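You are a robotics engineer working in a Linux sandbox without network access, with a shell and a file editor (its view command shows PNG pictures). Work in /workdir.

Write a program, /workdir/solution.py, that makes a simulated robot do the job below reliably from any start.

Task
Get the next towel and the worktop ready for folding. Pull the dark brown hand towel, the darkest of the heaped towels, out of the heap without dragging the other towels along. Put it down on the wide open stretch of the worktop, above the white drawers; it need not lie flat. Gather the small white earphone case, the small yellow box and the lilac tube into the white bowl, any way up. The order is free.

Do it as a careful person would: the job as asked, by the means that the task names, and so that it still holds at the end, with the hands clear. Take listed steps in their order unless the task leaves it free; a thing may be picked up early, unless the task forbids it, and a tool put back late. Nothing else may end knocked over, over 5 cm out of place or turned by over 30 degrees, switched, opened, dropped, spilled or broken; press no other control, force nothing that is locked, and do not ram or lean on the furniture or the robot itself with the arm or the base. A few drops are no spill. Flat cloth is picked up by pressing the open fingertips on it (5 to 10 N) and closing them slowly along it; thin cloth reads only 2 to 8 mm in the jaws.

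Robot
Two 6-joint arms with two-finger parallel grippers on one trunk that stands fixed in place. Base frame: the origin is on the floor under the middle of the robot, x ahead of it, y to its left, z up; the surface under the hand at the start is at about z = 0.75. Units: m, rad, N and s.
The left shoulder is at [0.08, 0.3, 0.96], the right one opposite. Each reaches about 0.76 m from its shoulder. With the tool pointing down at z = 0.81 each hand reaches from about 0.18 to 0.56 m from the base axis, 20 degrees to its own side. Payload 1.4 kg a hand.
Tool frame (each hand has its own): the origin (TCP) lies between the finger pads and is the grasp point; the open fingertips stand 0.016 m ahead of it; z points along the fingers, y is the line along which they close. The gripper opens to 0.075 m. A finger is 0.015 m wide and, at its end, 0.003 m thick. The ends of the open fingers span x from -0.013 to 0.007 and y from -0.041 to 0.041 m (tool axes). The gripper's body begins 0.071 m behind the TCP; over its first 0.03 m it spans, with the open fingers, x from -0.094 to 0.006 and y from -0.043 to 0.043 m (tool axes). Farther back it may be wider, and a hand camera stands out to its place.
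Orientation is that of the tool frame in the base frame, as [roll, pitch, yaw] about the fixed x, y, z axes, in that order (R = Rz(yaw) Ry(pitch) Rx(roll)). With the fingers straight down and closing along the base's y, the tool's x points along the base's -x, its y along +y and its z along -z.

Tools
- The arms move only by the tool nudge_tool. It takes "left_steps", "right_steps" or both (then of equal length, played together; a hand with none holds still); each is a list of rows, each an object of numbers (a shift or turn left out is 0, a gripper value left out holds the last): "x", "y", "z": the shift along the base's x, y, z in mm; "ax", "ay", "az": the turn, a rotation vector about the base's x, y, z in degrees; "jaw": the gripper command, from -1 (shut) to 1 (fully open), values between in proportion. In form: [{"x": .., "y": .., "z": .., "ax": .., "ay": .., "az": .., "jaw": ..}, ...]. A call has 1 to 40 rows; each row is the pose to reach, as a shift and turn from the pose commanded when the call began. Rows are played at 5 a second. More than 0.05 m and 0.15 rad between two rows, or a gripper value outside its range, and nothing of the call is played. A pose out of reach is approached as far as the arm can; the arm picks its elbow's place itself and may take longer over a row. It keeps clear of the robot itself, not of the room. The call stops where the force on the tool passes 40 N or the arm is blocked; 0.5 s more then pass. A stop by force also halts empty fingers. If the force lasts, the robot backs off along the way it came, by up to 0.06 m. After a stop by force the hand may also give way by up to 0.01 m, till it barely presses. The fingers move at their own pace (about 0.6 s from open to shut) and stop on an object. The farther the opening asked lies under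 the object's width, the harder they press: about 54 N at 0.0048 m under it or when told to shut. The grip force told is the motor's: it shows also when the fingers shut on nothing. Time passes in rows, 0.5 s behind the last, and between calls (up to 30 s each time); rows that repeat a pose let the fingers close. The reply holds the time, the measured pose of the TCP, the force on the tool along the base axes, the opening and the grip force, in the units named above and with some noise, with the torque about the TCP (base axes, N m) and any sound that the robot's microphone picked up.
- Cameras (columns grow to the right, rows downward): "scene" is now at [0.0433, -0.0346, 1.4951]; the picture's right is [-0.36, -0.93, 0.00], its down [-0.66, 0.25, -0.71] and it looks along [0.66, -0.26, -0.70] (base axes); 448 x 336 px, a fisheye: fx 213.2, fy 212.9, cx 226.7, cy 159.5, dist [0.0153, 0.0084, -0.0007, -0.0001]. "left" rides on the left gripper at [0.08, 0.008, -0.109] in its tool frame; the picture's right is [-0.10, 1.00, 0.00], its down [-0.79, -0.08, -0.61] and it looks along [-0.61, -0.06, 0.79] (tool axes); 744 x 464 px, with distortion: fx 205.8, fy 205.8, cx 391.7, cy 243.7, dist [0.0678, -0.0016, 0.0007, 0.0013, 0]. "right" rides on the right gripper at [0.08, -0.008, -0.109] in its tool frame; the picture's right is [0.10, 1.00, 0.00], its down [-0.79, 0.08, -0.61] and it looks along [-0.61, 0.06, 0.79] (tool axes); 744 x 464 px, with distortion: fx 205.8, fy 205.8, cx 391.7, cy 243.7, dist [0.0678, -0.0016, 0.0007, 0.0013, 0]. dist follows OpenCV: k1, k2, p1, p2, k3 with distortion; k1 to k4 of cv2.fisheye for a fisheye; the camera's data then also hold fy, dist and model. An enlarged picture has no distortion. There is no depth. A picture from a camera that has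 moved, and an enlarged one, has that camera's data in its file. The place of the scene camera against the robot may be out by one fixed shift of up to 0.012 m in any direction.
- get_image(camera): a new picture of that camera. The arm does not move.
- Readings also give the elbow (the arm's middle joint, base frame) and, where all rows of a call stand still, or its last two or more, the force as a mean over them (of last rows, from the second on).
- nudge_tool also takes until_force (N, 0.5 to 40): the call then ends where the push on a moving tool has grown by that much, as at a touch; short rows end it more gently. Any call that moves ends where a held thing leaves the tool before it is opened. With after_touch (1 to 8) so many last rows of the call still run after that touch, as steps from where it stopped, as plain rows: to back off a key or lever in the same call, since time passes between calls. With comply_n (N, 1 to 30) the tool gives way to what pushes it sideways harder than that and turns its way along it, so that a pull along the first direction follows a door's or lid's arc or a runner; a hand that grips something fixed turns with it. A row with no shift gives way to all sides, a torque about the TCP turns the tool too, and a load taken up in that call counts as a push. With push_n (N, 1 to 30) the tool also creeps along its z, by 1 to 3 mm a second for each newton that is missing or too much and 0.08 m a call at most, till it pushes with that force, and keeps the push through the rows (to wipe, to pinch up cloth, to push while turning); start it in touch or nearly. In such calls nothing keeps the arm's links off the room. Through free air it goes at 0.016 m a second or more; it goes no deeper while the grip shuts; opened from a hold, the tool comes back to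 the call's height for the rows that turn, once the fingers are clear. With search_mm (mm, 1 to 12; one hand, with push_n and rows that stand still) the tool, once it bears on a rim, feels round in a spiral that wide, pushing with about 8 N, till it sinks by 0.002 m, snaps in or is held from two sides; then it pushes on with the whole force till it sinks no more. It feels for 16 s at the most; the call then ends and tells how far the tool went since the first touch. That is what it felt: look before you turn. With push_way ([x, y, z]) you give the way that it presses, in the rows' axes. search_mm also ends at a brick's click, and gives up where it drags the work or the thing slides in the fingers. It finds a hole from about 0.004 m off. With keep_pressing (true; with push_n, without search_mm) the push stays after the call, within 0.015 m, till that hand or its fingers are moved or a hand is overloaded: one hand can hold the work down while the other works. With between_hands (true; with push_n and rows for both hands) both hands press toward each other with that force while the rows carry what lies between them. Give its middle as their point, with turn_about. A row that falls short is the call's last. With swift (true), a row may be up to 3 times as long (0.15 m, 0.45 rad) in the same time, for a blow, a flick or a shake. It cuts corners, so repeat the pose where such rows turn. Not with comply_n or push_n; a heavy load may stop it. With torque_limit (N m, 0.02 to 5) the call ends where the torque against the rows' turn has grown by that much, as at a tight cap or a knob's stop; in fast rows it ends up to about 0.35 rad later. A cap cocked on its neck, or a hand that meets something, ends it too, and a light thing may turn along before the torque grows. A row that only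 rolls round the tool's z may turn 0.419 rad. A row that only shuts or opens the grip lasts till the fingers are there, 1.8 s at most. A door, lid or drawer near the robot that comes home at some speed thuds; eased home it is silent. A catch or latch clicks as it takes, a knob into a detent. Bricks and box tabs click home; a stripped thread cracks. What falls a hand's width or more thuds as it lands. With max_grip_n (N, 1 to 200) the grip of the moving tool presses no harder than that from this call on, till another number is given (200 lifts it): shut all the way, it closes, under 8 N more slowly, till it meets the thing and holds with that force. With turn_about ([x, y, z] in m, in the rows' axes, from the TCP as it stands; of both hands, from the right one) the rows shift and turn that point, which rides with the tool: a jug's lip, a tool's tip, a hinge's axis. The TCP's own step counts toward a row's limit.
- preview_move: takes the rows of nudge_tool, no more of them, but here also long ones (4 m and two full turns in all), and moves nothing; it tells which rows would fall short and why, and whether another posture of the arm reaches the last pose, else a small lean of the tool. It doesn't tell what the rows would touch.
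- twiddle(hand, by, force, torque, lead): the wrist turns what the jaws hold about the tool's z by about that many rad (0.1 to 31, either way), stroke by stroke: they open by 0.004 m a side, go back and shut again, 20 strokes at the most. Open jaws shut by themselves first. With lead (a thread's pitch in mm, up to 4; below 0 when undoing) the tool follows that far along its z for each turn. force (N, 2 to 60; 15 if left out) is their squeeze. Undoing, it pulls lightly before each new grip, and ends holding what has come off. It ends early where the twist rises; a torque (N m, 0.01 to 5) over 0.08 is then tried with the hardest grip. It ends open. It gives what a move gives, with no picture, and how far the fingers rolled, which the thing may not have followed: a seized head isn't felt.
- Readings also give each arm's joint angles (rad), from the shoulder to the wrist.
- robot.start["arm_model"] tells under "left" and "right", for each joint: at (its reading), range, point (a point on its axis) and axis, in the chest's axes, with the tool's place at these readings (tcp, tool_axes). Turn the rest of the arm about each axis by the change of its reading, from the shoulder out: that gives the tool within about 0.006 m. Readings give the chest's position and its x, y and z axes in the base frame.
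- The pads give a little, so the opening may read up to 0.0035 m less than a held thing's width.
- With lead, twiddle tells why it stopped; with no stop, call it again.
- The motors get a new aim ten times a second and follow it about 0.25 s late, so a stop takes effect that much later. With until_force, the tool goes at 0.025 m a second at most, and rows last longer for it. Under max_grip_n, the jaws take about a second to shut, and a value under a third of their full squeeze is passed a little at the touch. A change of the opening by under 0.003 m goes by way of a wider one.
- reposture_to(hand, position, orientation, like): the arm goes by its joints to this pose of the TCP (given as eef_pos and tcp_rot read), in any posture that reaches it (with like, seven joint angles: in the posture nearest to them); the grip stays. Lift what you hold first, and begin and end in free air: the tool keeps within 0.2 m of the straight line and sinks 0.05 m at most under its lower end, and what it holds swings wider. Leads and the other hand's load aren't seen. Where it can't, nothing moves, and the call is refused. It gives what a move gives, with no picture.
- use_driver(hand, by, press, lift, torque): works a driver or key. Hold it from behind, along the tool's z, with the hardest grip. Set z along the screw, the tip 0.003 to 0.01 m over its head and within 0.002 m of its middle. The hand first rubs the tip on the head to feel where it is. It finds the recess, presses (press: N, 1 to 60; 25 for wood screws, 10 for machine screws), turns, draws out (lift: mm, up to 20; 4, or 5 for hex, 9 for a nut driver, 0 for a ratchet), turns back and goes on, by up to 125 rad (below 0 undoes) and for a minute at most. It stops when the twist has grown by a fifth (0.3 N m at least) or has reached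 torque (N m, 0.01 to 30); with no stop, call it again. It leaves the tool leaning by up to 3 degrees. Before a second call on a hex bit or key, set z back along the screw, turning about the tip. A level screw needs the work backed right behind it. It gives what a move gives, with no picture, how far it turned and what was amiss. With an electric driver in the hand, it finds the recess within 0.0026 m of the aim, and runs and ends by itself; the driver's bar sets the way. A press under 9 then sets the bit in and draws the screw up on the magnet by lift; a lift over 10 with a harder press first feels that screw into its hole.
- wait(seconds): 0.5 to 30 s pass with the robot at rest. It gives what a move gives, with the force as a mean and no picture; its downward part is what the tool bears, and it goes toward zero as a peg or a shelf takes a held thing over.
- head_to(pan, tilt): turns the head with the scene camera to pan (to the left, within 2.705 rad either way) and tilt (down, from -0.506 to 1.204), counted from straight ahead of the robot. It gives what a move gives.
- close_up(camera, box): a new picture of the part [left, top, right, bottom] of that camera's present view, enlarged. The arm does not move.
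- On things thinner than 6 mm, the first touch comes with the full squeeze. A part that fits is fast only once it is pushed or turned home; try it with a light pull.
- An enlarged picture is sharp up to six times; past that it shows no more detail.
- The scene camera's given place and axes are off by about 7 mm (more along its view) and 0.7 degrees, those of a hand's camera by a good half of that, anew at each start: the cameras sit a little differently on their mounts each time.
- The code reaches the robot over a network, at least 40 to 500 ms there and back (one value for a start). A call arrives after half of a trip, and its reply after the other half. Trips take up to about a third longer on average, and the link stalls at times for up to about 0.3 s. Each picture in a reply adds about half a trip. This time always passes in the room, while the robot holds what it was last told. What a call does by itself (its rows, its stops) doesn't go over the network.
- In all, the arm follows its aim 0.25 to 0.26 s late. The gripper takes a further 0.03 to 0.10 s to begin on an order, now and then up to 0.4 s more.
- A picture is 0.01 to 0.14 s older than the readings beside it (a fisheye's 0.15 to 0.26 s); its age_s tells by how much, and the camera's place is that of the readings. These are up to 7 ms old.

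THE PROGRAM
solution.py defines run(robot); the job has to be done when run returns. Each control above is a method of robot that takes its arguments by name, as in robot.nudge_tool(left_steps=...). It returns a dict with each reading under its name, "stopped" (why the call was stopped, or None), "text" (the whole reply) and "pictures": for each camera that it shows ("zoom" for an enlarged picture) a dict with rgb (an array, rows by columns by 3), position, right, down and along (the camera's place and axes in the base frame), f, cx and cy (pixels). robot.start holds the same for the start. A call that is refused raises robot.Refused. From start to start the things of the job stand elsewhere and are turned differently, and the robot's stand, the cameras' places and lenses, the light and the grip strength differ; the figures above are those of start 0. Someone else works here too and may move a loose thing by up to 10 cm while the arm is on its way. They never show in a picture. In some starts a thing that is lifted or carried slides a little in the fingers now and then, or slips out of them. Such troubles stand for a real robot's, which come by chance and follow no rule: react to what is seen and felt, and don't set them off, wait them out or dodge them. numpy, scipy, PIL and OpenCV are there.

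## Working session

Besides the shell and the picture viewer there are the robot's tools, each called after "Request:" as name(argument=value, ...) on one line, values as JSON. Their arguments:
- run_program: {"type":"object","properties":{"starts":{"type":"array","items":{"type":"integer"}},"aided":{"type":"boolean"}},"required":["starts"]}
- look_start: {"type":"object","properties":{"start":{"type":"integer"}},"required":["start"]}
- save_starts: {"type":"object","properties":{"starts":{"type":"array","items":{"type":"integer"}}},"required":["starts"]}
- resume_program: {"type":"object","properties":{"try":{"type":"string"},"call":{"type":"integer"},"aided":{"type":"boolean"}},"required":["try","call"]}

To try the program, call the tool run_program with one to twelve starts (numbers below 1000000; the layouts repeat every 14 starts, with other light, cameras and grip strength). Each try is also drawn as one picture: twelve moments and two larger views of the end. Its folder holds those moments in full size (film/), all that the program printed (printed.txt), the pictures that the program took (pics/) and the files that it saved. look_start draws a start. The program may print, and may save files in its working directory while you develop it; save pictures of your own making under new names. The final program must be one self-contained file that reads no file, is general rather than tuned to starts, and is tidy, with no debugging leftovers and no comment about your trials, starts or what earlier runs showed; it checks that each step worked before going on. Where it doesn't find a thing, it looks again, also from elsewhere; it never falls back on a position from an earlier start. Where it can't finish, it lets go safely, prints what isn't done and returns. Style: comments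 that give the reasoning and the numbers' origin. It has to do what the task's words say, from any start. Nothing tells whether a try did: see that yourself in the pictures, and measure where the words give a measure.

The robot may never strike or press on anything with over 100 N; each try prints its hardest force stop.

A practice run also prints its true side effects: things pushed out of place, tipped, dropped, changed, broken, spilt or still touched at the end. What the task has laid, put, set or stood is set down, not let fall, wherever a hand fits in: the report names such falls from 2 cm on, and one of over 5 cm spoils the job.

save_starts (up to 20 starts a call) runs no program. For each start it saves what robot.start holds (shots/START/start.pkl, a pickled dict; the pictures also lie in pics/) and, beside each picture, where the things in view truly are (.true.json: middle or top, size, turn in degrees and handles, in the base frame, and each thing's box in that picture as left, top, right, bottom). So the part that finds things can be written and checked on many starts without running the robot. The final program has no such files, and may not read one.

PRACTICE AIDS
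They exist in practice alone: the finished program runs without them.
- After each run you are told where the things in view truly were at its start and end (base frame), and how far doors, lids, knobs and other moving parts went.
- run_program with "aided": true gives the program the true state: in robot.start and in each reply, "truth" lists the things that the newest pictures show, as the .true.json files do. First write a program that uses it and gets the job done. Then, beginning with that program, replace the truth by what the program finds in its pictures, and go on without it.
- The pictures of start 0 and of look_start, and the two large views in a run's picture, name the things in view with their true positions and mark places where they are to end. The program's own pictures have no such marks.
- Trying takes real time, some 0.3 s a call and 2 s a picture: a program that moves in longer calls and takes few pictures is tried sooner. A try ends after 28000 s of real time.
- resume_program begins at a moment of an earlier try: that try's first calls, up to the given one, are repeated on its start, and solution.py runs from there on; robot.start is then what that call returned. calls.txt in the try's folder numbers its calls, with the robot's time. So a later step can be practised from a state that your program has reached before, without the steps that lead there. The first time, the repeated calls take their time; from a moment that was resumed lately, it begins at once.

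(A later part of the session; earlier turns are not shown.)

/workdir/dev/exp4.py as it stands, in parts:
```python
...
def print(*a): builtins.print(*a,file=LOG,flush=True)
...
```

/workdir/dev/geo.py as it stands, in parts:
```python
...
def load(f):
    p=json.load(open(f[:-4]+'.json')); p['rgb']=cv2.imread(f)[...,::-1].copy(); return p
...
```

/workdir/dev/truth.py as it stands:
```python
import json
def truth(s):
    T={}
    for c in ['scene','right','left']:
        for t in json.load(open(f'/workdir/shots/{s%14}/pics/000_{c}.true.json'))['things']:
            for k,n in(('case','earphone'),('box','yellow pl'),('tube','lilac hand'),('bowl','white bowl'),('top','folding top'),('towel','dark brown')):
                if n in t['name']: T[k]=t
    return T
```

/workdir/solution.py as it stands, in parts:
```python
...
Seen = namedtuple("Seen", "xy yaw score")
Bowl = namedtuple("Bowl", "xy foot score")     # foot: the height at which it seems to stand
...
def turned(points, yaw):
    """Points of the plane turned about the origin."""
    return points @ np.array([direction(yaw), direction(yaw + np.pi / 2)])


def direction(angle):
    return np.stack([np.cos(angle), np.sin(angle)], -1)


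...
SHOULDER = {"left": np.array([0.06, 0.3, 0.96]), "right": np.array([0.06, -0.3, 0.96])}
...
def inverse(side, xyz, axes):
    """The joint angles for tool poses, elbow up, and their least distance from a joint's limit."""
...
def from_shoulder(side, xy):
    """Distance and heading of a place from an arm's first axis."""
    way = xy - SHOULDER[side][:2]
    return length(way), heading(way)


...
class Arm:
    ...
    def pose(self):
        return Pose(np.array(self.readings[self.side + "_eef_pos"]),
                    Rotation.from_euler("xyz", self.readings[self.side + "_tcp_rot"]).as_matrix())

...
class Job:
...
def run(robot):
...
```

```bash
cd /workdir && wc -l src/* && cat > dev/fake.py <<'EOF'
"""No physics: checks row limits, reach and the plans, with perception replaced by the truth."""
import sys,json,pickle,numpy as np
sys.path[:0]=['/workdir','/workdir/dev']
import solution as S
from truth import truth
from geo import load
from scipy.spatial.transform import Rotation as Rot
np.set_printoptions(precision=3,suppress=True)
class Fake:
    class Refused(Exception): pass
    def __init__(s,n,shake=0,seed=0):
        s.start=pickle.load(open(f'/workdir/shots/{n}/start.pkl','rb')); s.st=dict(s.start); T=s.T=truth(n); s.n=n
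        r=np.random.default_rng(seed)
        s.things={k:[np.array(T[m]['centre'][:2])+shake*r.uniform(-1,1,2),np.radians(T[m]['yaw']+o)+(shake>0)*r.uniform(0,3)] for k,m,o in((S.CASE,'case',0),(S.BOX,'box',90),(S.TUBE,'tube',90))}
        s.bowl=np.array(T['bowl']['centre'][:2]); s.held=None; s.calls=0; s.low=9
    def nudge_tool(s,**kw):
        s.calls+=1
        for h in('left','right'):
            rows=kw.get(h+'_steps')
            if not rows: continue
            assert len(rows)<=40
            p0=np.array(s.st[h+'_eef_pos']);R0=Rot.from_euler('xyz',s.st[h+'_tcp_rot']).as_matrix();pp,RR=p0,R0
            s.st=dict(s.st)
            for r in rows:
                p=p0+np.array([r.get(k,0) for k in 'xyz'])/1000;R=Rot.from_rotvec(np.radians([r.get(k,0) for k in('ax','ay','az')])).as_matrix()@R0
                assert np.linalg.norm(p-pp)<=.05 and Rot.from_matrix(R@RR.T).magnitude()<=.15,(p-pp,Rot.from_matrix(R@RR.T).magnitude())
                if S.inverse(h,p,R)[1]<-.03: print('   UNREACHABLE',p,S.inverse(h,p,R))
                pp,RR=p,R
                if 'jaw' in r:
                    assert -1<=r['jaw']<=1; w=(r['jaw']+1)*.0375
                    near=[k for k,v in s.things.items() if np.linalg.norm(v[0]-p[:2])<.02]
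                    if w<.01 and near: s.held=near[0]; w=s.held.width; del s.things[s.held]
                    elif w<.01: w=.012
                    s.st[h+'_width']=w
            s.st[h+'_eef_pos']=p.tolist(); s.st[h+'_tcp_rot']=Rot.from_matrix(R).as_euler('xyz').tolist(); s.st['time_s']+=len(rows)*.2+.6
        return s.st
    def __getattr__(s,n): return lambda **k: dict(pictures=dict(zoom=0,scene=0,left=0,right=0))
pr,pg=S.plan_release,S.plan_grasp
def lean(P): return round(np.degrees(np.arccos(np.clip(-P.axes[2,2],-1,1))))
def go(n,shake=0,seed=0,verbose=True):
    f=Fake(n,shake,seed); out={}
    S.find_thing=lambda pic,kind,c,r,bowl=None,inside=False: S.Seen(*f.things[kind],1.) if kind in f.things else None
    S.find_bowl=lambda *a,**k: S.Bowl(f.bowl,.75,1.)
    top=f.T['top']; a0=np.radians(top['yaw']+135); hem=S.turned(np.array([.406,-.601])-[.644,-.276],a0)+top['top'][:2]
    S.find_hem=lambda *a: S.Seen(hem,np.radians(124)+a0,3.5)
    S.Job.choose_spot=lambda self,side: (lambda d,y: S.SHOULDER[side][:2]+min(d,.62)*S.direction(y))(*S.from_shoulder(side,np.array(top['top'][:2])))
    S.Job.towel_lies_at=lambda *a: True
    def g(side,kind,seen,bowl,blocks,present=None):
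        r=pg(side,kind,seen,bowl,blocks,present)
        if present is not None and r: out[kind]=f"{kind.name[-4:]} {side[0]} z{r.pose.xyz[2]:.3f} l{lean(r.pose)} r{np.degrees(np.arcsin(r.pose.axes[2,1])):.0f} o{(r.opening-kind.width)*500:.0f}"
        return r
    def p(side,kind,held,bowl,blocks,present=None):
        r=pr(side,kind,held,bowl,blocks,present)
        if present is not None and r: out[kind]+=f" > l{lean(r.pose)} {np.round(S.turned(r.block.xy,-r.block.yaw)*1000)} t{np.degrees(r.block.yaw-S.from_shoulder(side,bowl.xy)[1]):.0f} z{r.pose.xyz[2]:.3f}"
        return r
    S.plan_grasp,S.plan_release=g,p
    S.run(f)
    if verbose: print(n,round(f.st['time_s']),f.calls,' | '.join(out.values()))
if __name__=='__main__':
    if sys.argv[1]=='shake':
        for seed in range(int(sys.argv[2])): go(seed%14,.07,seed)
    else:
        for n in sys.argv[1:]: go(int(n))
EOF
time python3 dev/fake.py 0 1 2 3 4 5 6 7 8 9 10 11 12 13
```

```text
   82 src/10_head.py
  350 src/20_see.py
  150 src/30_arm.py
  127 src/40_plan.py
  369 src/50_job.py
   55 src/90_debug.py
 1133 total
white earphone case: the white earphone case is not in the fingers
white earphone case: the white earphone case is not to be seen
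white earphone case: the white earphone case is not to be seen
white earphone case: the white earphone case is not to be seen
white earphone case: the white earphone case is not to be seen
yellow box: the yellow box is not in the fingers
yellow box: the yellow box is not to be seen
yellow box: the yellow box is not to be seen
yellow box: the yellow box is not to be seen
yellow box: the yellow box is not to be seen
Not done: the white earphone case is not in the bowl; the yellow box is not in the bowl
0 307 159 case r z0.767 l20 r0 o17 |  box l z0.767 l20 r0 o17 | tube r z0.767 l20 r0 o17 > l44 [ 10. -20.] t0 z0.784
white earphone case: the white earphone case is not in the fingers
white earphone case: the white earphone case is not to be seen
white earphone case: the white earphone case is not to be seen
white earphone case: the white earphone case is not to be seen
white earphone case: the white earphone case is not to be seen
yellow box: the yellow box is not in the fingers
yellow box: the yellow box is not to be seen
yellow box: the yellow box is not to be seen
yellow box: the yellow box is not to be seen
yellow box: the yellow box is not to be seen
Not done: the white earphone case is not in the bowl; the yellow box is not in the bowl
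1 328 156 case r z0.767 l10 r0 o17 |  box r z0.767 l10 r0 o17 | tube r z0.767 l10 r0 o17 > l28 [ 10. -20.] t0 z0.781
white earphone case: the white earphone case is not in the fingers
white earphone case: the white earphone case is not to be seen
white earphone case: the white earphone case is not to be seen
white earphone case: the white earphone case is not to be seen
white earphone case: the white earphone case is not to be seen
yellow box: the yellow box is not in the fingers
yellow box: the yellow box is not to be seen
yellow box: the yellow box is not to be seen
yellow box: the yellow box is not to be seen
yellow box: the yellow box is not to be seen
Not done: the white earphone case is not in the bowl; the yellow box is not in the bowl
2 316 158 case r z0.767 l10 r0 o17 |  box l z0.766 l0 r0 o17 | tube r z0.767 l10 r0 o17 > l24 [10. 20.] t0 z0.779
white earphone case: the white earphone case is not in the fingers
white earphone case: the white earphone case is not to be seen
white earphone case: the white earphone case is not to be seen
white earphone case: the white earphone case is not to be seen
white earphone case: the white earphone case is not to be seen
yellow box: the yellow box is not in the fingers
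yellow box: the yellow box is not to be seen
yellow box: the yellow box is not to be seen
yellow box: the yellow box is not to be seen
yellow box: the yellow box is not to be seen
Not done: the white earphone case is not in the bowl; the yellow box is not in the bowl
3 325 161 case l z0.767 l10 r0 o17 |  box l z0.767 l30 r0 o17 | tube r z0.767 l20 r0 o17 > l32 [ 10. -20.] t0 z0.778
white earphone case: the white earphone case is not in the fingers
white earphone case: the white earphone case is not to be seen
white earphone case: the white earphone case is not to be seen
white earphone case: the white earphone case is not to be seen
white earphone case: the white earphone case is not to be seen
yellow box: the yellow box is not in the fingers
yellow box: the yellow box is not to be seen
yellow box: the yellow box is not to be seen
yellow box: the yellow box is not to be seen
yellow box: the yellow box is not to be seen
Not done: the white earphone case is not in the bowl; the yellow box is not in the bowl
4 300 157 case l z0.766 l0 r0 o17 |  box l z0.766 l0 r0 o17 | tube l z0.767 l10 r0 o17 > l0 [-10. -20.] t0 z0.777
white earphone case: the white earphone case is not in the fingers
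white earphone case: the white earphone case is not to be seen
white earphone case: the white earphone case is not to be seen
white earphone case: the white earphone case is not to be seen
white earphone case: the white earphone case is not to be seen
yellow box: the yellow box is not in the fingers
yellow box: the yellow box is not to be seen
yellow box: the yellow box is not to be seen
yellow box: the yellow box is not to be seen
yellow box: the yellow box is not to be seen
Not done: the white earphone case is not in the bowl; the yellow box is not in the bowl
5 328 160 case l z0.767 l10 r-0 o17 |  box l z0.767 l10 r0 o17 | tube r z0.767 l10 r-0 o17 > l24 [ 10. -20.] t-15 z0.779
white earphone case: the white earphone case is not in the fingers
white earphone case: the white earphone case is not to be seen
white earphone case: the white earphone case is not to be seen
white earphone case: the white earphone case is not to be seen
white earphone case: the white earphone case is not to be seen
yellow box: the yellow box is not in the fingers
yellow box: the yellow box is not to be seen
yellow box: the yellow box is not to be seen
yellow box: the yellow box is not to be seen
yellow box: the yellow box is not to be seen
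Not done: the white earphone case is not in the bowl; the yellow box is not in the bowl
6 314 157 case r z0.767 l10 r0 o17 |  box l z0.767 l20 r0 o17 | tube r z0.767 l10 r0 o17 > l24 [10. 20.] t0 z0.779
white earphone case: the white earphone case is not in the fingers
white earphone case: the white earphone case is not to be seen
white earphone case: the white earphone case is not to be seen
white earphone case: the white earphone case is not to be seen
white earphone case: the white earphone case is not to be seen
yellow box: the yellow box is not in the fingers
yellow box: the yellow box is not to be seen
yellow box: the yellow box is not to be seen
yellow box: the yellow box is not to be seen
yellow box: the yellow box is not to be seen
Not done: the white earphone case is not in the bowl; the yellow box is not in the bowl
7 327 160 case l z0.767 l30 r0 o17 |  box l z0.767 l10 r0 o17 | tube r z0.767 l20 r0 o17 > l32 [10. 20.] t0 z0.778
white earphone case: the white earphone case is not in the fingers
white earphone case: the white earphone case is not to be seen
white earphone case: the white earphone case is not to be seen
white earphone case: the white earphone case is not to be seen
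white earphone case: the white earphone case is not to be seen
yellow box: the yellow box is not in the fingers
yellow box: the yellow box is not to be seen
yellow box: the yellow box is not to be seen
yellow box: the yellow box is not to be seen
yellow box: the yellow box is not to be seen
Not done: the white earphone case is not in the bowl; the yellow box is not in the bowl
8 329 162 case r z0.767 l10 r-0 o17 |  box l z0.767 l10 r0 o17 | tube r z0.767 l10 r-0 o17 > l20 [ 10. -20.] t0 z0.777
white earphone case: the white earphone case is not in the fingers
white earphone case: the white earphone case is not to be seen
white earphone case: the white earphone case is not to be seen
white earphone case: the white earphone case is not to be seen
white earphone case: the white earphone case is not to be seen
yellow box: the yellow box is not in the fingers
yellow box: the yellow box is not to be seen
yellow box: the yellow box is not to be seen
yellow box: the yellow box is not to be seen
yellow box: the yellow box is not to be seen
Not done: the white earphone case is not in the bowl; the yellow box is not in the bowl
9 329 161 case r z0.767 l10 r-0 o17 |  box l z0.767 l10 r-0 o17 | tube r z0.767 l10 r0 o17 > l24 [ 10. -20.] t0 z0.779
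white earphone case: the white earphone case is not in the fingers
white earphone case: the white earphone case is not to be seen
white earphone case: the white earphone case is not to be seen
white earphone case: the white earphone case is not to be seen
white earphone case: the white earphone case is not to be seen
yellow box: the yellow box is not in the fingers
yellow box: the yellow box is not to be seen
yellow box: the yellow box is not to be seen
yellow box: the yellow box is not to be seen
yellow box: the yellow box is not to be seen
Not done: the white earphone case is not in the bowl; the yellow box is not in the bowl
10 298 156 case r z0.767 l10 r0 o17 |  box r z0.767 l10 r0 o17 | tube r z0.767 l10 r0 o17 > l20 [10. 20.] t0 z0.777
white earphone case: the white earphone case is not in the fingers
white earphone case: the white earphone case is not to be seen
white earphone case: the white earphone case is not to be seen
white earphone case: the white earphone case is not to be seen
white earphone case: the white earphone case is not to be seen
yellow box: the yellow box is not in the fingers
yellow box: the yellow box is not to be seen
yellow box: the yellow box is not to be seen
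yellow box: the yellow box is not to be seen
yellow box: the yellow box is not to be seen
Not done: the white earphone case is not in the bowl; the yellow box is not in the bowl
11 294 156 case r z0.766 l0 r0 o17 |  box l z0.767 l10 r0 o17 | tube r z0.766 l0 r0 o17 > l12 [10. 20.] t0 z0.777
white earphone case: the white earphone case is not in the fingers
white earphone case: the white earphone case is not to be seen
white earphone case: the white earphone case is not to be seen
white earphone case: the white earphone case is not to be seen
white earphone case: the white earphone case is not to be seen
yellow box: the yellow box is not in the fingers
yellow box: the yellow box is not to be seen
yellow box: the yellow box is not to be seen
yellow box: the yellow box is not to be seen
yellow box: the yellow box is not to be seen
Not done: the white earphone case is not in the bowl; the yellow box is not in the bowl
12 332 163 case l z0.770 l6 r-6 o17 |  box l z0.766 l0 r0 o17 | tube r z0.767 l20 r-0 o17 > l40 [10. 20.] t15 z0.782
white earphone case: the white earphone case is not in the fingers
white earphone case: the white earphone case is not to be seen
white earphone case: the white earphone case is not to be seen
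white earphone case: the white earphone case is not to be seen
white earphone case: the white earphone case is not to be seen
yellow box: the yellow box is not in the fingers
yellow box: the yellow box is not to be seen
yellow box: the yellow box is not to be seen
yellow box: the yellow box is not to be seen
yellow box: the yellow box is not to be seen
Not done: the white earphone case is not in the bowl; the yellow box is not in the bowl
13 332 163 case l z0.766 l0 r0 o17 |  box r z0.767 l10 r0 o17 | tube r z0.767 l10 r0 o17 > l24 [10. 20.] t0 z0.779
real	0m4.898s
user	0m4.982s
sys	0m0.112s
```

```bash
cd /workdir && cat build.sh && cat src/10_head.py src/20_see.py
```

```text
#!/bin/bash
# usage: build.sh final | debug [NO_TOWEL=1] [NO_THINGS=1]
cd /workdir
cat src/10_head.py src/20_see.py src/30_arm.py src/40_plan.py src/50_job.py > solution.py
if [ "$1" != final ]; then cat src/90_debug.py >> solution.py; echo "NO_TOWEL=NO_THINGS=0" >> solution.py; for a in "${@:2}"; do echo "$a" >> solution.py; done; fi
python3 -m py_compile solution.py && wc -l solution.py
"""Clear the worktop into the white bowl, then lay the dark brown towel on it.

The small things go first, because they lie where the towel is to go.  The head
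camera finds everything roughly; the hand camera then aims the fingers, since
the hand truly sits up to 6 degrees off its readings.  Units: m, rad, N.
"""
from collections import namedtuple
from itertools import product

import cv2
import numpy as np
from scipy import ndimage
from scipy.spatial.transform import Rotation

TABLE = 0.75                                  # height of the worktop (given)
UP = np.array([0.0, 0.0, 1.0])

# Length, width and height as the things lie.  "corner" rounds the outline; by "margin"
# the length and width look smaller in pictures (rounded edges, the tube's white cap).
Kind = namedtuple("Kind", "name length width height corner margin")
CASE = Kind("white earphone case", 0.052, 0.031, 0.027, 0.007, (0.002, 0.003))
BOX = Kind("yellow box", 0.060, 0.028, 0.026, 0.001, (0, 0))
TUBE = Kind("lilac tube", 0.075, 0.021, 0.016, 0.004, (0.009, 0))
KINDS = (CASE, BOX, TUBE)                     # the thin tube last: it can lie on the others

# The bowl: radius of the rim and of the flat floor, their heights over the worktop.
RIM_RADIUS, RIM_HEIGHT = 0.085, 0.061
FLOOR_RADIUS, FLOOR_HEIGHT = 0.036, 0.007

# Something seen: its middle (x, y), the heading of its length, the quality of the match.
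Seen = namedtuple("Seen", "xy yaw score")
Bowl = namedtuple("Bowl", "xy foot score")     # foot: the height at which it seems to stand


class Trouble(Exception):
    """A step could not be done; the message says why."""


def rot(axes, angles):
    """Rotation matrices for turns about the named axes, each carried by the one before."""
    angles = np.stack(np.broadcast_arrays(*angles), -1).astype(float)
    flat = Rotation.from_euler(axes, angles.reshape(-1, len(axes))).as_matrix()
    return flat.reshape(angles.shape[:-1] + (3, 3))


def turn_between(first, second):
    """The rotation vector, in base axes, that takes one orientation to another."""
    return Rotation.from_matrix(second @ first.T).as_rotvec()


def turned(points, yaw):
    """Points of the plane turned about the origin."""
    return points @ np.array([direction(yaw), direction(yaw + np.pi / 2)])


def direction(angle):
    return np.stack([np.cos(angle), np.sin(angle)], -1)


def heading(vector):
    return np.arctan2(vector[..., 1], vector[..., 0])


def half_turn(angle):
    """An angle between two lines (not arrows), within 90 degrees either way."""
    return (angle + np.pi / 2) % np.pi - np.pi / 2


def at(xy, z):
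    """Points of the plane raised to a height."""
    xy = np.asarray(xy, float)
    return np.concatenate([xy, np.broadcast_to(z, xy.shape[:-1])[..., None]], -1)


def length(vector):
    return np.linalg.norm(vector, axis=-1)


def best_of(candidates):
    return max(candidates, key=lambda seen: seen.score, default=None)


# ------------------------------------------------------------------ pictures

def project(pic, points):
    """Pixel (column, row) of base-frame points; NaN where the lens cannot see them."""
    rays = np.asarray(points, float) - pic["position"]
    x, y, z = (rays @ np.asarray(pic[axis]) for axis in ("right", "down", "along"))
    if pic.get("model") == "fisheye":
        off_axis = np.hypot(x, y) + 1e-12
        angle = np.arctan2(off_axis, z)
        bent = angle * (1 + sum(k * angle ** (2 * i + 2) for i, k in enumerate(pic["dist"])))
        u, v = x * bent / off_axis, y * bent / off_axis
    else:
        # Past 68 degrees off the axis the distortion polynomial no longer holds.
        z = np.where(np.hypot(x, y) < 2.5 * z, z, np.nan)
        u, v = x / z, y / z
        if "dist" in pic:
            k1, k2, p1, p2, k3 = pic["dist"]
            r2 = u * u + v * v
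            gain = 1 + r2 * (k1 + r2 * (k2 + r2 * k3))
            u, v = (u * gain + 2 * p1 * u * v + p2 * (r2 + 2 * u * u),
                    v * gain + 2 * p2 * u * v + p1 * (r2 + 2 * v * v))
    return np.stack([pic["cx"] + pic["f"] * u, pic["cy"] + pic.get("fy", pic["f"]) * v], -1)


class Plan:
    """A picture laid onto a level plane: a square map, rows along x, columns along y.

    light, red and blue are logarithms relative to the worktop's own colour (red
    and blue against green), which takes out exposure and colour cast.
    """

    def __init__(self, pic, centre, half, z, cell):
        self.eye, self.z, self.cell = np.asarray(pic["position"]), z, cell
        steps = np.arange(-round(half / cell), round(half / cell) + 1) * cell
        self.xy = np.stack(np.meshgrid(steps, steps, indexing="ij"), -1) + centre
        pixels = np.nan_to_num(project(pic, at(self.xy, z)) - 0.5, nan=-9).astype(np.float32)
        rows, columns = pic["rgb"].shape[:2]
        self.seen = np.all((pixels >= 1) & (pixels <= (columns - 2, rows - 2)), -1)
        calm = cv2.GaussianBlur(pic["rgb"].astype(np.float32), (0, 0), 0.6)
        logs = np.log(2 + cv2.remap(calm, pixels[..., 0], pixels[..., 1], cv2.INTER_LINEAR))
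        self.light = logs.mean(-1)
        self.red, self.blue = logs[..., 0] - logs[..., 1], logs[..., 2] - logs[..., 1]
        # The worktop is the commonest of the bright surfaces in any map made here.
        if self.seen.any():
            bright = self.seen & (self.light > np.percentile(self.light[self.seen], 90) - 0.5)
            for layer in (self.light, self.red, self.blue):
                layer -= np.median(layer[bright])

    def sample(self, layer, xy):
        """A layer's values at base-frame places."""
        cells = np.moveaxis((xy - self.xy[0, 0]) / self.cell, -1, 0)
        return ndimage.map_coordinates(np.asarray(layer, np.float32), cells, order=1)

    def cast(self, points):
        """Where points in space show in this map."""
        rays = points - self.eye
        return self.eye[:2] + rays[..., :2] * (self.z - self.eye[2]) / rays[..., 2:]

    def smooth(self, layer, metres):
        return cv2.GaussianBlur(layer.astype(np.float32), (0, 0), metres / self.cell)

    def disc(self, metres):
        size = 2 * max(1, round(metres / self.cell)) + 1
        return cv2.getStructuringElement(cv2.MORPH_ELLIPSE, (size, size))

    def grow(self, mask, metres):
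        return cv2.dilate(mask.astype(np.uint8), self.disc(metres)) > 0

    def without_specks(self, mask, metres):
        return self.grow(~self.grow(~mask, metres), metres)

    def distance_to(self, mask):
        return cv2.distanceTransform((~mask).astype(np.uint8), cv2.DIST_L2, 5) * self.cell

    def dark(self):
        """Fingers, towels and gaps: under half as bright as the worktop."""
        return self.smooth(self.light, 0.0015) < -0.75

    def yellow(self):
        """0 to 1.  The box has blue -0.95 and red 0.16; the wooden floor blue -0.2."""
        return np.clip((-self.smooth(self.blue, 0.001) - 0.3) / 0.3, 0, 1) * (self.light > -1.3)

    def lilac(self):
        """0 to 1.  The tube has red 0.10, blue 0.20 and light -0.2; the towels are darker."""
        tint = self.smooth(self.red + self.blue, 0.0015)
        bluish = self.smooth(self.blue, 0.0015) > 0.03
        return np.clip((tint - 0.08) / 0.14, 0, 1) * bluish * (self.light > -0.9)

    def rise(self, layer, blur):
        """By how much a layer rises for each millimetre along x and along y."""
        return np.stack(np.gradient(self.smooth(layer, blur), self.cell * 1000))

    def edges(self, layer, faint, ignore=False):
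        """A layer's rise, levelled to about 1 where it beats `faint`.

        Levelling makes a faint edge all round count for more than a strong bit of one.
        """
        rise = self.rise(layer, 0.0012)
        rise /= np.sqrt((rise ** 2).sum(0) + faint ** 2)
        return rise * ~self.grow(~self.seen | ignore, 0.002)

    def facing(self, edges, slack):
        """For each of 16 headings: how strongly an edge within `slack` rises that way."""
        strength = np.hypot(*edges) + 1e-6
        layers = []
        for x, y in direction(np.arange(16) * np.pi / 8):
            # The fourth power of the cosine leaves half at 33 degrees off the heading.
            agree = np.clip((edges[0] * x + edges[1] * y) / strength, 0, 1)
            layer = (strength * agree ** 4).astype(np.float32)
            layers.append(cv2.dilate(layer, self.disc(slack)) if slack else layer)
        return np.array(layers)

    def peaks(self, score, allowed, count):
        """The places of the best few local maxima of a score."""
        score = np.where(allowed & self.seen, score, -1).astype(np.float32)
        tops = np.argwhere((score == cv2.dilate(score, self.disc(0.02))) & (score > 0))
        return [self.xy[cell] for cell in sorted(map(tuple, tops), key=lambda c: -score[c])[:count]]


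def match_outline(plan, layers, corners, count, strict=True):
    """For each cell, 0 to 1: how well edges that rise inward follow a convex outline there.

    A thing in full view has edges on every side: if strict, the weakest third counts for half.
    """
    ring = cv2.convexHull(corners.astype(np.float32), clockwise=False)[:, 0].astype(float)
    ring = np.vstack([ring, ring[:1]])
    way = np.r_[0, np.cumsum(length(np.diff(ring, axis=0)))]
    marks = np.linspace(0, way[-1], count, endpoint=False)
    points = np.stack([np.interp(marks, way, ring[:, i]) for i in (0, 1)], -1)
    inward = turned(np.roll(points, -1, 0) - np.roll(points, 1, 0), np.pi / 2)
    faces = np.round(heading(inward) / (np.pi / 8)).astype(int) % 16
    moved = [cv2.warpAffine(layers[face], np.array([[1, 0, -y], [0, 1, -x]]), layers.shape[1:])
             for face, (x, y) in zip(faces, points / plan.cell)]
    each = count // 6
    sixths = np.array([sum(moved[i:i + each]) / each for i in range(0, count, each)])
    weakest = (sixths + np.roll(sixths, 1, 0)).min(0) / 2
    return (sixths.mean(0) + weakest) / 2 if strict else sixths.mean(0)


# ------------------------------------------------------------------ the small things

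def outline_of(kind, extra=0.0):
    """The rounded rectangle that a thing shows from above, its length along x."""
    inner = (np.array([kind.length, kind.width]) - kind.margin + extra) / 2 - kind.corner
    return np.array([np.sign(direction(quarter + np.pi / 4)) * inner
                     + kind.corner * direction(quarter + part)
                     for quarter in np.arange(4) * np.pi / 2 for part in (0, np.pi / 4, np.pi / 2)])


def thing_edges(plan, kind):
    """Box and tube have their colour; the white case only the contact shadow round it."""
    if kind is not CASE:
        return plan.edges(plan.yellow() if kind is BOX else plan.lilac(), 0.06)
    coloured = plan.grow(plan.yellow() + plan.lilac() > 0.5, 0.002)
    # Grain and soft shadows rise by under 0.02 a mm, the case's edge by 0.03 to 0.15.
    return plan.edges(np.maximum(plan.light, -0.9), 0.025, coloured)


def socket_bonus(plan):
    """0 to 0.3 for small dark marks, like the 8 x 3 mm socket on top of the case.

    Under the hand's shadow a part of the case's outline fades, but the socket never does.
    """
    light = plan.smooth(plan.light, 0.0008)
    closed = cv2.morphologyEx(light, cv2.MORPH_CLOSE, plan.disc(0.004))
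    return 0.3 * np.clip(plan.smooth(closed - light, 0.001) / 0.25, 0, 1) * (closed > -0.5)


def clutter(plan, xy):
    """The usual fine detail near a place: 0.02 at the case, 0.05 at the drawers' handles."""
    detail = np.abs(plan.smooth(plan.light, 0.0008) - plan.smooth(plan.light, 0.003))
    fingers = plan.grow(plan.without_specks(plan.dark(), 0.003), 0.01)
    near = (length(plan.xy - xy) < 0.035) & ~fingers
    return np.median(detail[near]) if near.any() else 1.0


def fit_thing(pic, kind, near, floor):
    """Fit the thing's solid outline, as this camera would see it, within 15 mm of a guess."""
    plan = Plan(pic, near, 0.07, floor + kind.height / 2, 0.001)
    edges = thing_edges(plan, kind)
    loose = plan.facing(edges, 0.002)
    sharp = (loose + plan.facing(edges, 0)) / 2
    # Rounded things show less of their height than a sharp box does.
    heights = (floor + kind.corner / 2, floor + kind.height - kind.corner / 2)
    bonus = np.where(length(plan.xy - near) < 0.015, 0.0, -2.0)
    if kind is CASE:
        top = plan.cast(at(near, floor + kind.height)) - near
        bonus += plan.sample(socket_bonus(plan), plan.xy + top)

    def fit(yaw, layers):
        solid = np.vstack([at(turned(outline_of(kind), yaw) + near, z) for z in heights])
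        score = match_outline(plan, layers, plan.cast(solid) - near, 36) + bonus
        best = np.unravel_index(score.argmax(), score.shape)
        return Seen(plan.xy[best], yaw, score[best])

    rough = best_of(fit(yaw, sharp) for yaw in np.radians(np.arange(0, 180, 12)))
    fine = best_of(fit(rough.yaw + turn, sharp) for turn in np.radians((-6, -3, 0, 3, 6)))
    doubt = 15 * max(0, clutter(plan, fine.xy) - 0.028) if kind is CASE else 0
    return fine._replace(score=fit(fine.yaw, loose).score - doubt)


def find_thing(pic, kind, centre, radius, bowl=None, inside=False):
    """The best match for a small thing within a circle, or None.

    Given a bowl, only what shows beside its opening counts, or else only what shows inside.
    """
    floor = TABLE + FLOOR_HEIGHT * inside
    plan = Plan(pic, centre, radius + 0.04, floor + kind.height / 2, 0.002)
    layers = plan.facing(thing_edges(plan, kind), 0.004)
    score = np.max([match_outline(plan, layers, turned(outline_of(kind, 0.003), yaw), 24)
                    for yaw in np.radians(np.arange(0, 180, 18))], axis=0)
    if kind is CASE:
        score += cv2.dilate(socket_bonus(plan), plan.disc(0.012))
    where = length(plan.xy - centre) <= radius
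    if bowl:
        middle, rim = plan.cast(at([bowl.xy, bowl.xy + (RIM_RADIUS, 0)], TABLE + RIM_HEIGHT))
        where &= (length(plan.xy - middle) < length(rim - middle)) == inside
    guesses = plan.peaks(score, where, 8 if kind is CASE and radius > 0.15 else 3)
    fits = [fit_thing(pic, kind, guess, floor) for guess in guesses]
    # A thing scores 0.65 to 1.2; marks and shadows on the worktop stay under 0.55.
    return best_of(fit for fit in fits if fit.score > 0.58)


def find_bowl(pic, centre, radius, pivot=None):
    """The bowl within a circle, or None: a sharp edge on a ring of the rim's size.

    A hand camera is tilted against its reading, about the TCP (the pivot), and sags
    unread on a stretched arm.  Both change the rim's outline and are fitted with it, so
    that the result tells where the bowl is for this hand.
    """
    plan = Plan(pic, centre, radius + 0.15, TABLE + RIM_HEIGHT, 0.002)
    # Only sharp edges count, whichever way they rise: the shading inside is soft.
    fine, coarse = (plan.rise(np.maximum(plan.light, -0.6), blur) for blur in (0.0012, 0.004))
    sharp = np.maximum(np.hypot(*fine) - np.hypot(*coarse), 0)
    edges = fine / (np.hypot(*fine) + 1e-6) * sharp / np.hypot(sharp, 0.005)
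    edges *= ~plan.grow(~plan.seen | plan.dark() | (plan.yellow() > 0.5), 0.004)
    # Edges that rise inward, to the white rim, count for more than those that fall.
    stages = [plan.facing(edges, slack) for slack in (0.008, 0.006, 0.004, 0.002, 0)]
    stages = [np.maximum(layers, 0.7 * np.roll(layers, 8, 0)) for layers in stages]
    outward = direction(np.arange(64) * np.pi / 32)
    faces = (np.arange(64) + 34) // 4 % 16
    # How far off a guess may be: x, y, height, radius, and the tilt about x and y.
    doubt = np.array([0.015, 0.015, 0.003, 0.002, 0.01, 0.01] if pivot is None else
                     [0.015, 0.015, 0.008, 0.001, 0.08, 0.08])

    def support(trials, layers):
        points = at(trials[:, None, :2] + trials[:, None, 3:4] * outward, trials[:, None, 2])
        about = trials[:, None, :3] if pivot is None else pivot
        points = about + (points - about) @ rot("XY", trials[:, 4:].T).transpose(0, 2, 1)
        cells = np.round((plan.cast(points) - plan.xy[0, 0]) / plan.cell).astype(int)
        rows, columns = np.moveaxis(np.clip(cells, 0, len(plan.xy) - 1), -1, 0)
        return layers[faces, rows, columns].mean(1)

    def refine(guess):
        """Cross-entropy search: draw fits at random, keep the best, narrow down."""
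        chance = np.random.default_rng(0)
        first = mean = np.r_[guess, plan.z + 0.005 * (pivot is not None), RIM_RADIUS, 0, 0]
        spread = np.diag(doubt ** 2)
        for layers in stages:
            for _ in range(3):
                trials = chance.multivariate_normal(mean, spread + np.diag(doubt / 40) ** 2, 2000)
                strain = (((trials - first) / doubt)[:, 2:] ** 2).sum(1)
                kept = trials[np.argsort(0.01 * strain - support(trials, layers))[:60]]
                mean, spread = kept.mean(0), 1.5 * np.cov(kept.T)
        return Bowl(mean[:2], mean[2] - RIM_HEIGHT, support(mean[None], stages[3])[0])

    rough = match_outline(plan, stages[0], RIM_RADIUS * outward, 36, strict=False)
    guesses = plan.peaks(rough, length(plan.xy - centre) <= radius, 3)
    fits = [refine(guess) for guess in guesses + [centre]]
    if pivot is not None:
        # The bowl is seldom moved, so a fit far from where it was must be the better by more.
        fits = [fit._replace(score=fit.score - 1.5 * max(0, length(fit.xy - centre) - 0.04))
                for fit in fits]
    # The rim scores 0.62 to 0.95; the worktop's marks and ill-fitting rings under 0.5.
    return best_of(fit for fit in fits if fit.score > 0.55)


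# ------------------------------------------------------------------ the towel

def towel_masks(plan):
    """Where the map is dark, where the brown towel shows, and where the other towels do.

    Brown has red 0.06 and blue 0.02.  The slate and mauve towels have blue 0.12, the
    robot's dark parts no red or no blue, and the floor in the gaps blue -0.15.  The
    light's own tint varies by 0.04 over the room, so the worktop close by is the measure.
    """
    dark = plan.dark() & plan.seen
    bare = plan.seen & (plan.light > -0.3) & (np.hypot(plan.red, plan.blue) < 0.08)

    def mean_over(layer, mask, metres):
        return plan.smooth(layer * mask, metres) / (plan.smooth(mask, metres) + 1e-3)

    red, blue = (mean_over(layer, dark, 0.007) - mean_over(layer, bare, 0.04)
                 for layer in (plan.red, plan.blue))
    brown = dark & (red > 0.02) & (blue > -0.045) & (blue < 0.07)
    others = plan.without_specks(dark & (blue > 0.08), 0.008)
    return dark, plan.without_specks(brown, 0.006), others


def find_hem(pic, centre, radius):
    """Where to pinch the brown towel, and the heading of its edge there, or None.

    The best place is on a straight edge that lies on bare worktop, so that the fingers
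    gather all its folds and no other towel, and 55 mm from a free corner, so that
    lifting it peels the towel out from under the others instead of hauling them.
    """
    plan = Plan(pic, centre, radius + 0.1, TABLE + 0.012, 0.002)
    dark, brown, others = towel_masks(plan)
    room = plan.distance_to(others)
    bare = plan.seen & (plan.light > -0.6)
    patch = np.array(list(product(np.linspace(-0.03, 0.03, 7), np.linspace(0.006, 0.06, 7))))
    found = []
    solid = plan.without_specks(~plan.without_specks(~dark, 0.004), 0.004).astype(np.uint8)
    for ring in cv2.findContours(solid, cv2.RETR_EXTERNAL, cv2.CHAIN_APPROX_NONE)[0]:
        ring = plan.xy[ring[:, 0, 1], ring[:, 0, 0]]             # dark lies to the left
        way = np.r_[0, np.cumsum(length(np.diff(ring, axis=0)))]
        if way[-1] < 0.25:
            continue
        edge = np.stack([np.interp(np.arange(0, way[-1], 0.005), way, xs) for xs in ring.T], -1)

        def ahead(values, metres):
            return np.roll(values, -round(metres / 0.005), 0)

        bend = heading(ahead(edge, 0.025) - edge) - heading(edge - ahead(edge, -0.025))
        bend = (bend + np.pi) % (2 * np.pi) - np.pi              # positive round a corner
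        yaw = heading(ahead(edge, 0.03) - ahead(edge, -0.03))
        along, inward = direction(yaw), direction(yaw + np.pi / 2)
        covered = edge[:, None] + patch[:, :1] * along[:, None] + patch[:, 1:] * inward[:, None]
        brownness = plan.sample(brown, covered).mean(1)
        pinch = edge + 0.025 * inward
        score = (2 * brownness + np.minimum(plan.sample(room, pinch) / 0.055, 1)
                 - ndimage.maximum_filter1d(np.abs(bend), 7, mode="wrap")
                 + 0.5 * np.clip(np.maximum(ahead(bend, 0.055), ahead(bend, -0.055)), 0, 1.6))
        usable = ((brownness > 0.5) & (plan.sample(room, pinch + 0.035 * inward) > 0.005)
                  & (plan.sample(bare, edge - 0.015 * inward) > 0.5)
                  & (length(pinch - centre) <= radius))
        found += [Seen(pinch[i], yaw[i], score[i]) for i in np.flatnonzero(usable)]
    return best_of(found)


def open_worktop(pic, centre, radius):
    """A coarse map, and for each cell how far the plain worktop reaches all round it."""
    plan = Plan(pic, centre, radius, TABLE, 0.005)
    light = plan.smooth(plan.light, 0.004)
    # The worktop's seams dip by under 0.05; the upstand at the wall and any thing by more.
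    relief = np.abs(light - plan.smooth(light, 0.015)) > 0.06
    tinted = np.hypot(plan.smooth(plan.red, 0.008), plan.smooth(plan.blue, 0.008)) > 0.12
    return plan, plan.distance_to(~plan.seen | (light < -0.6) | relief | tinted)
```

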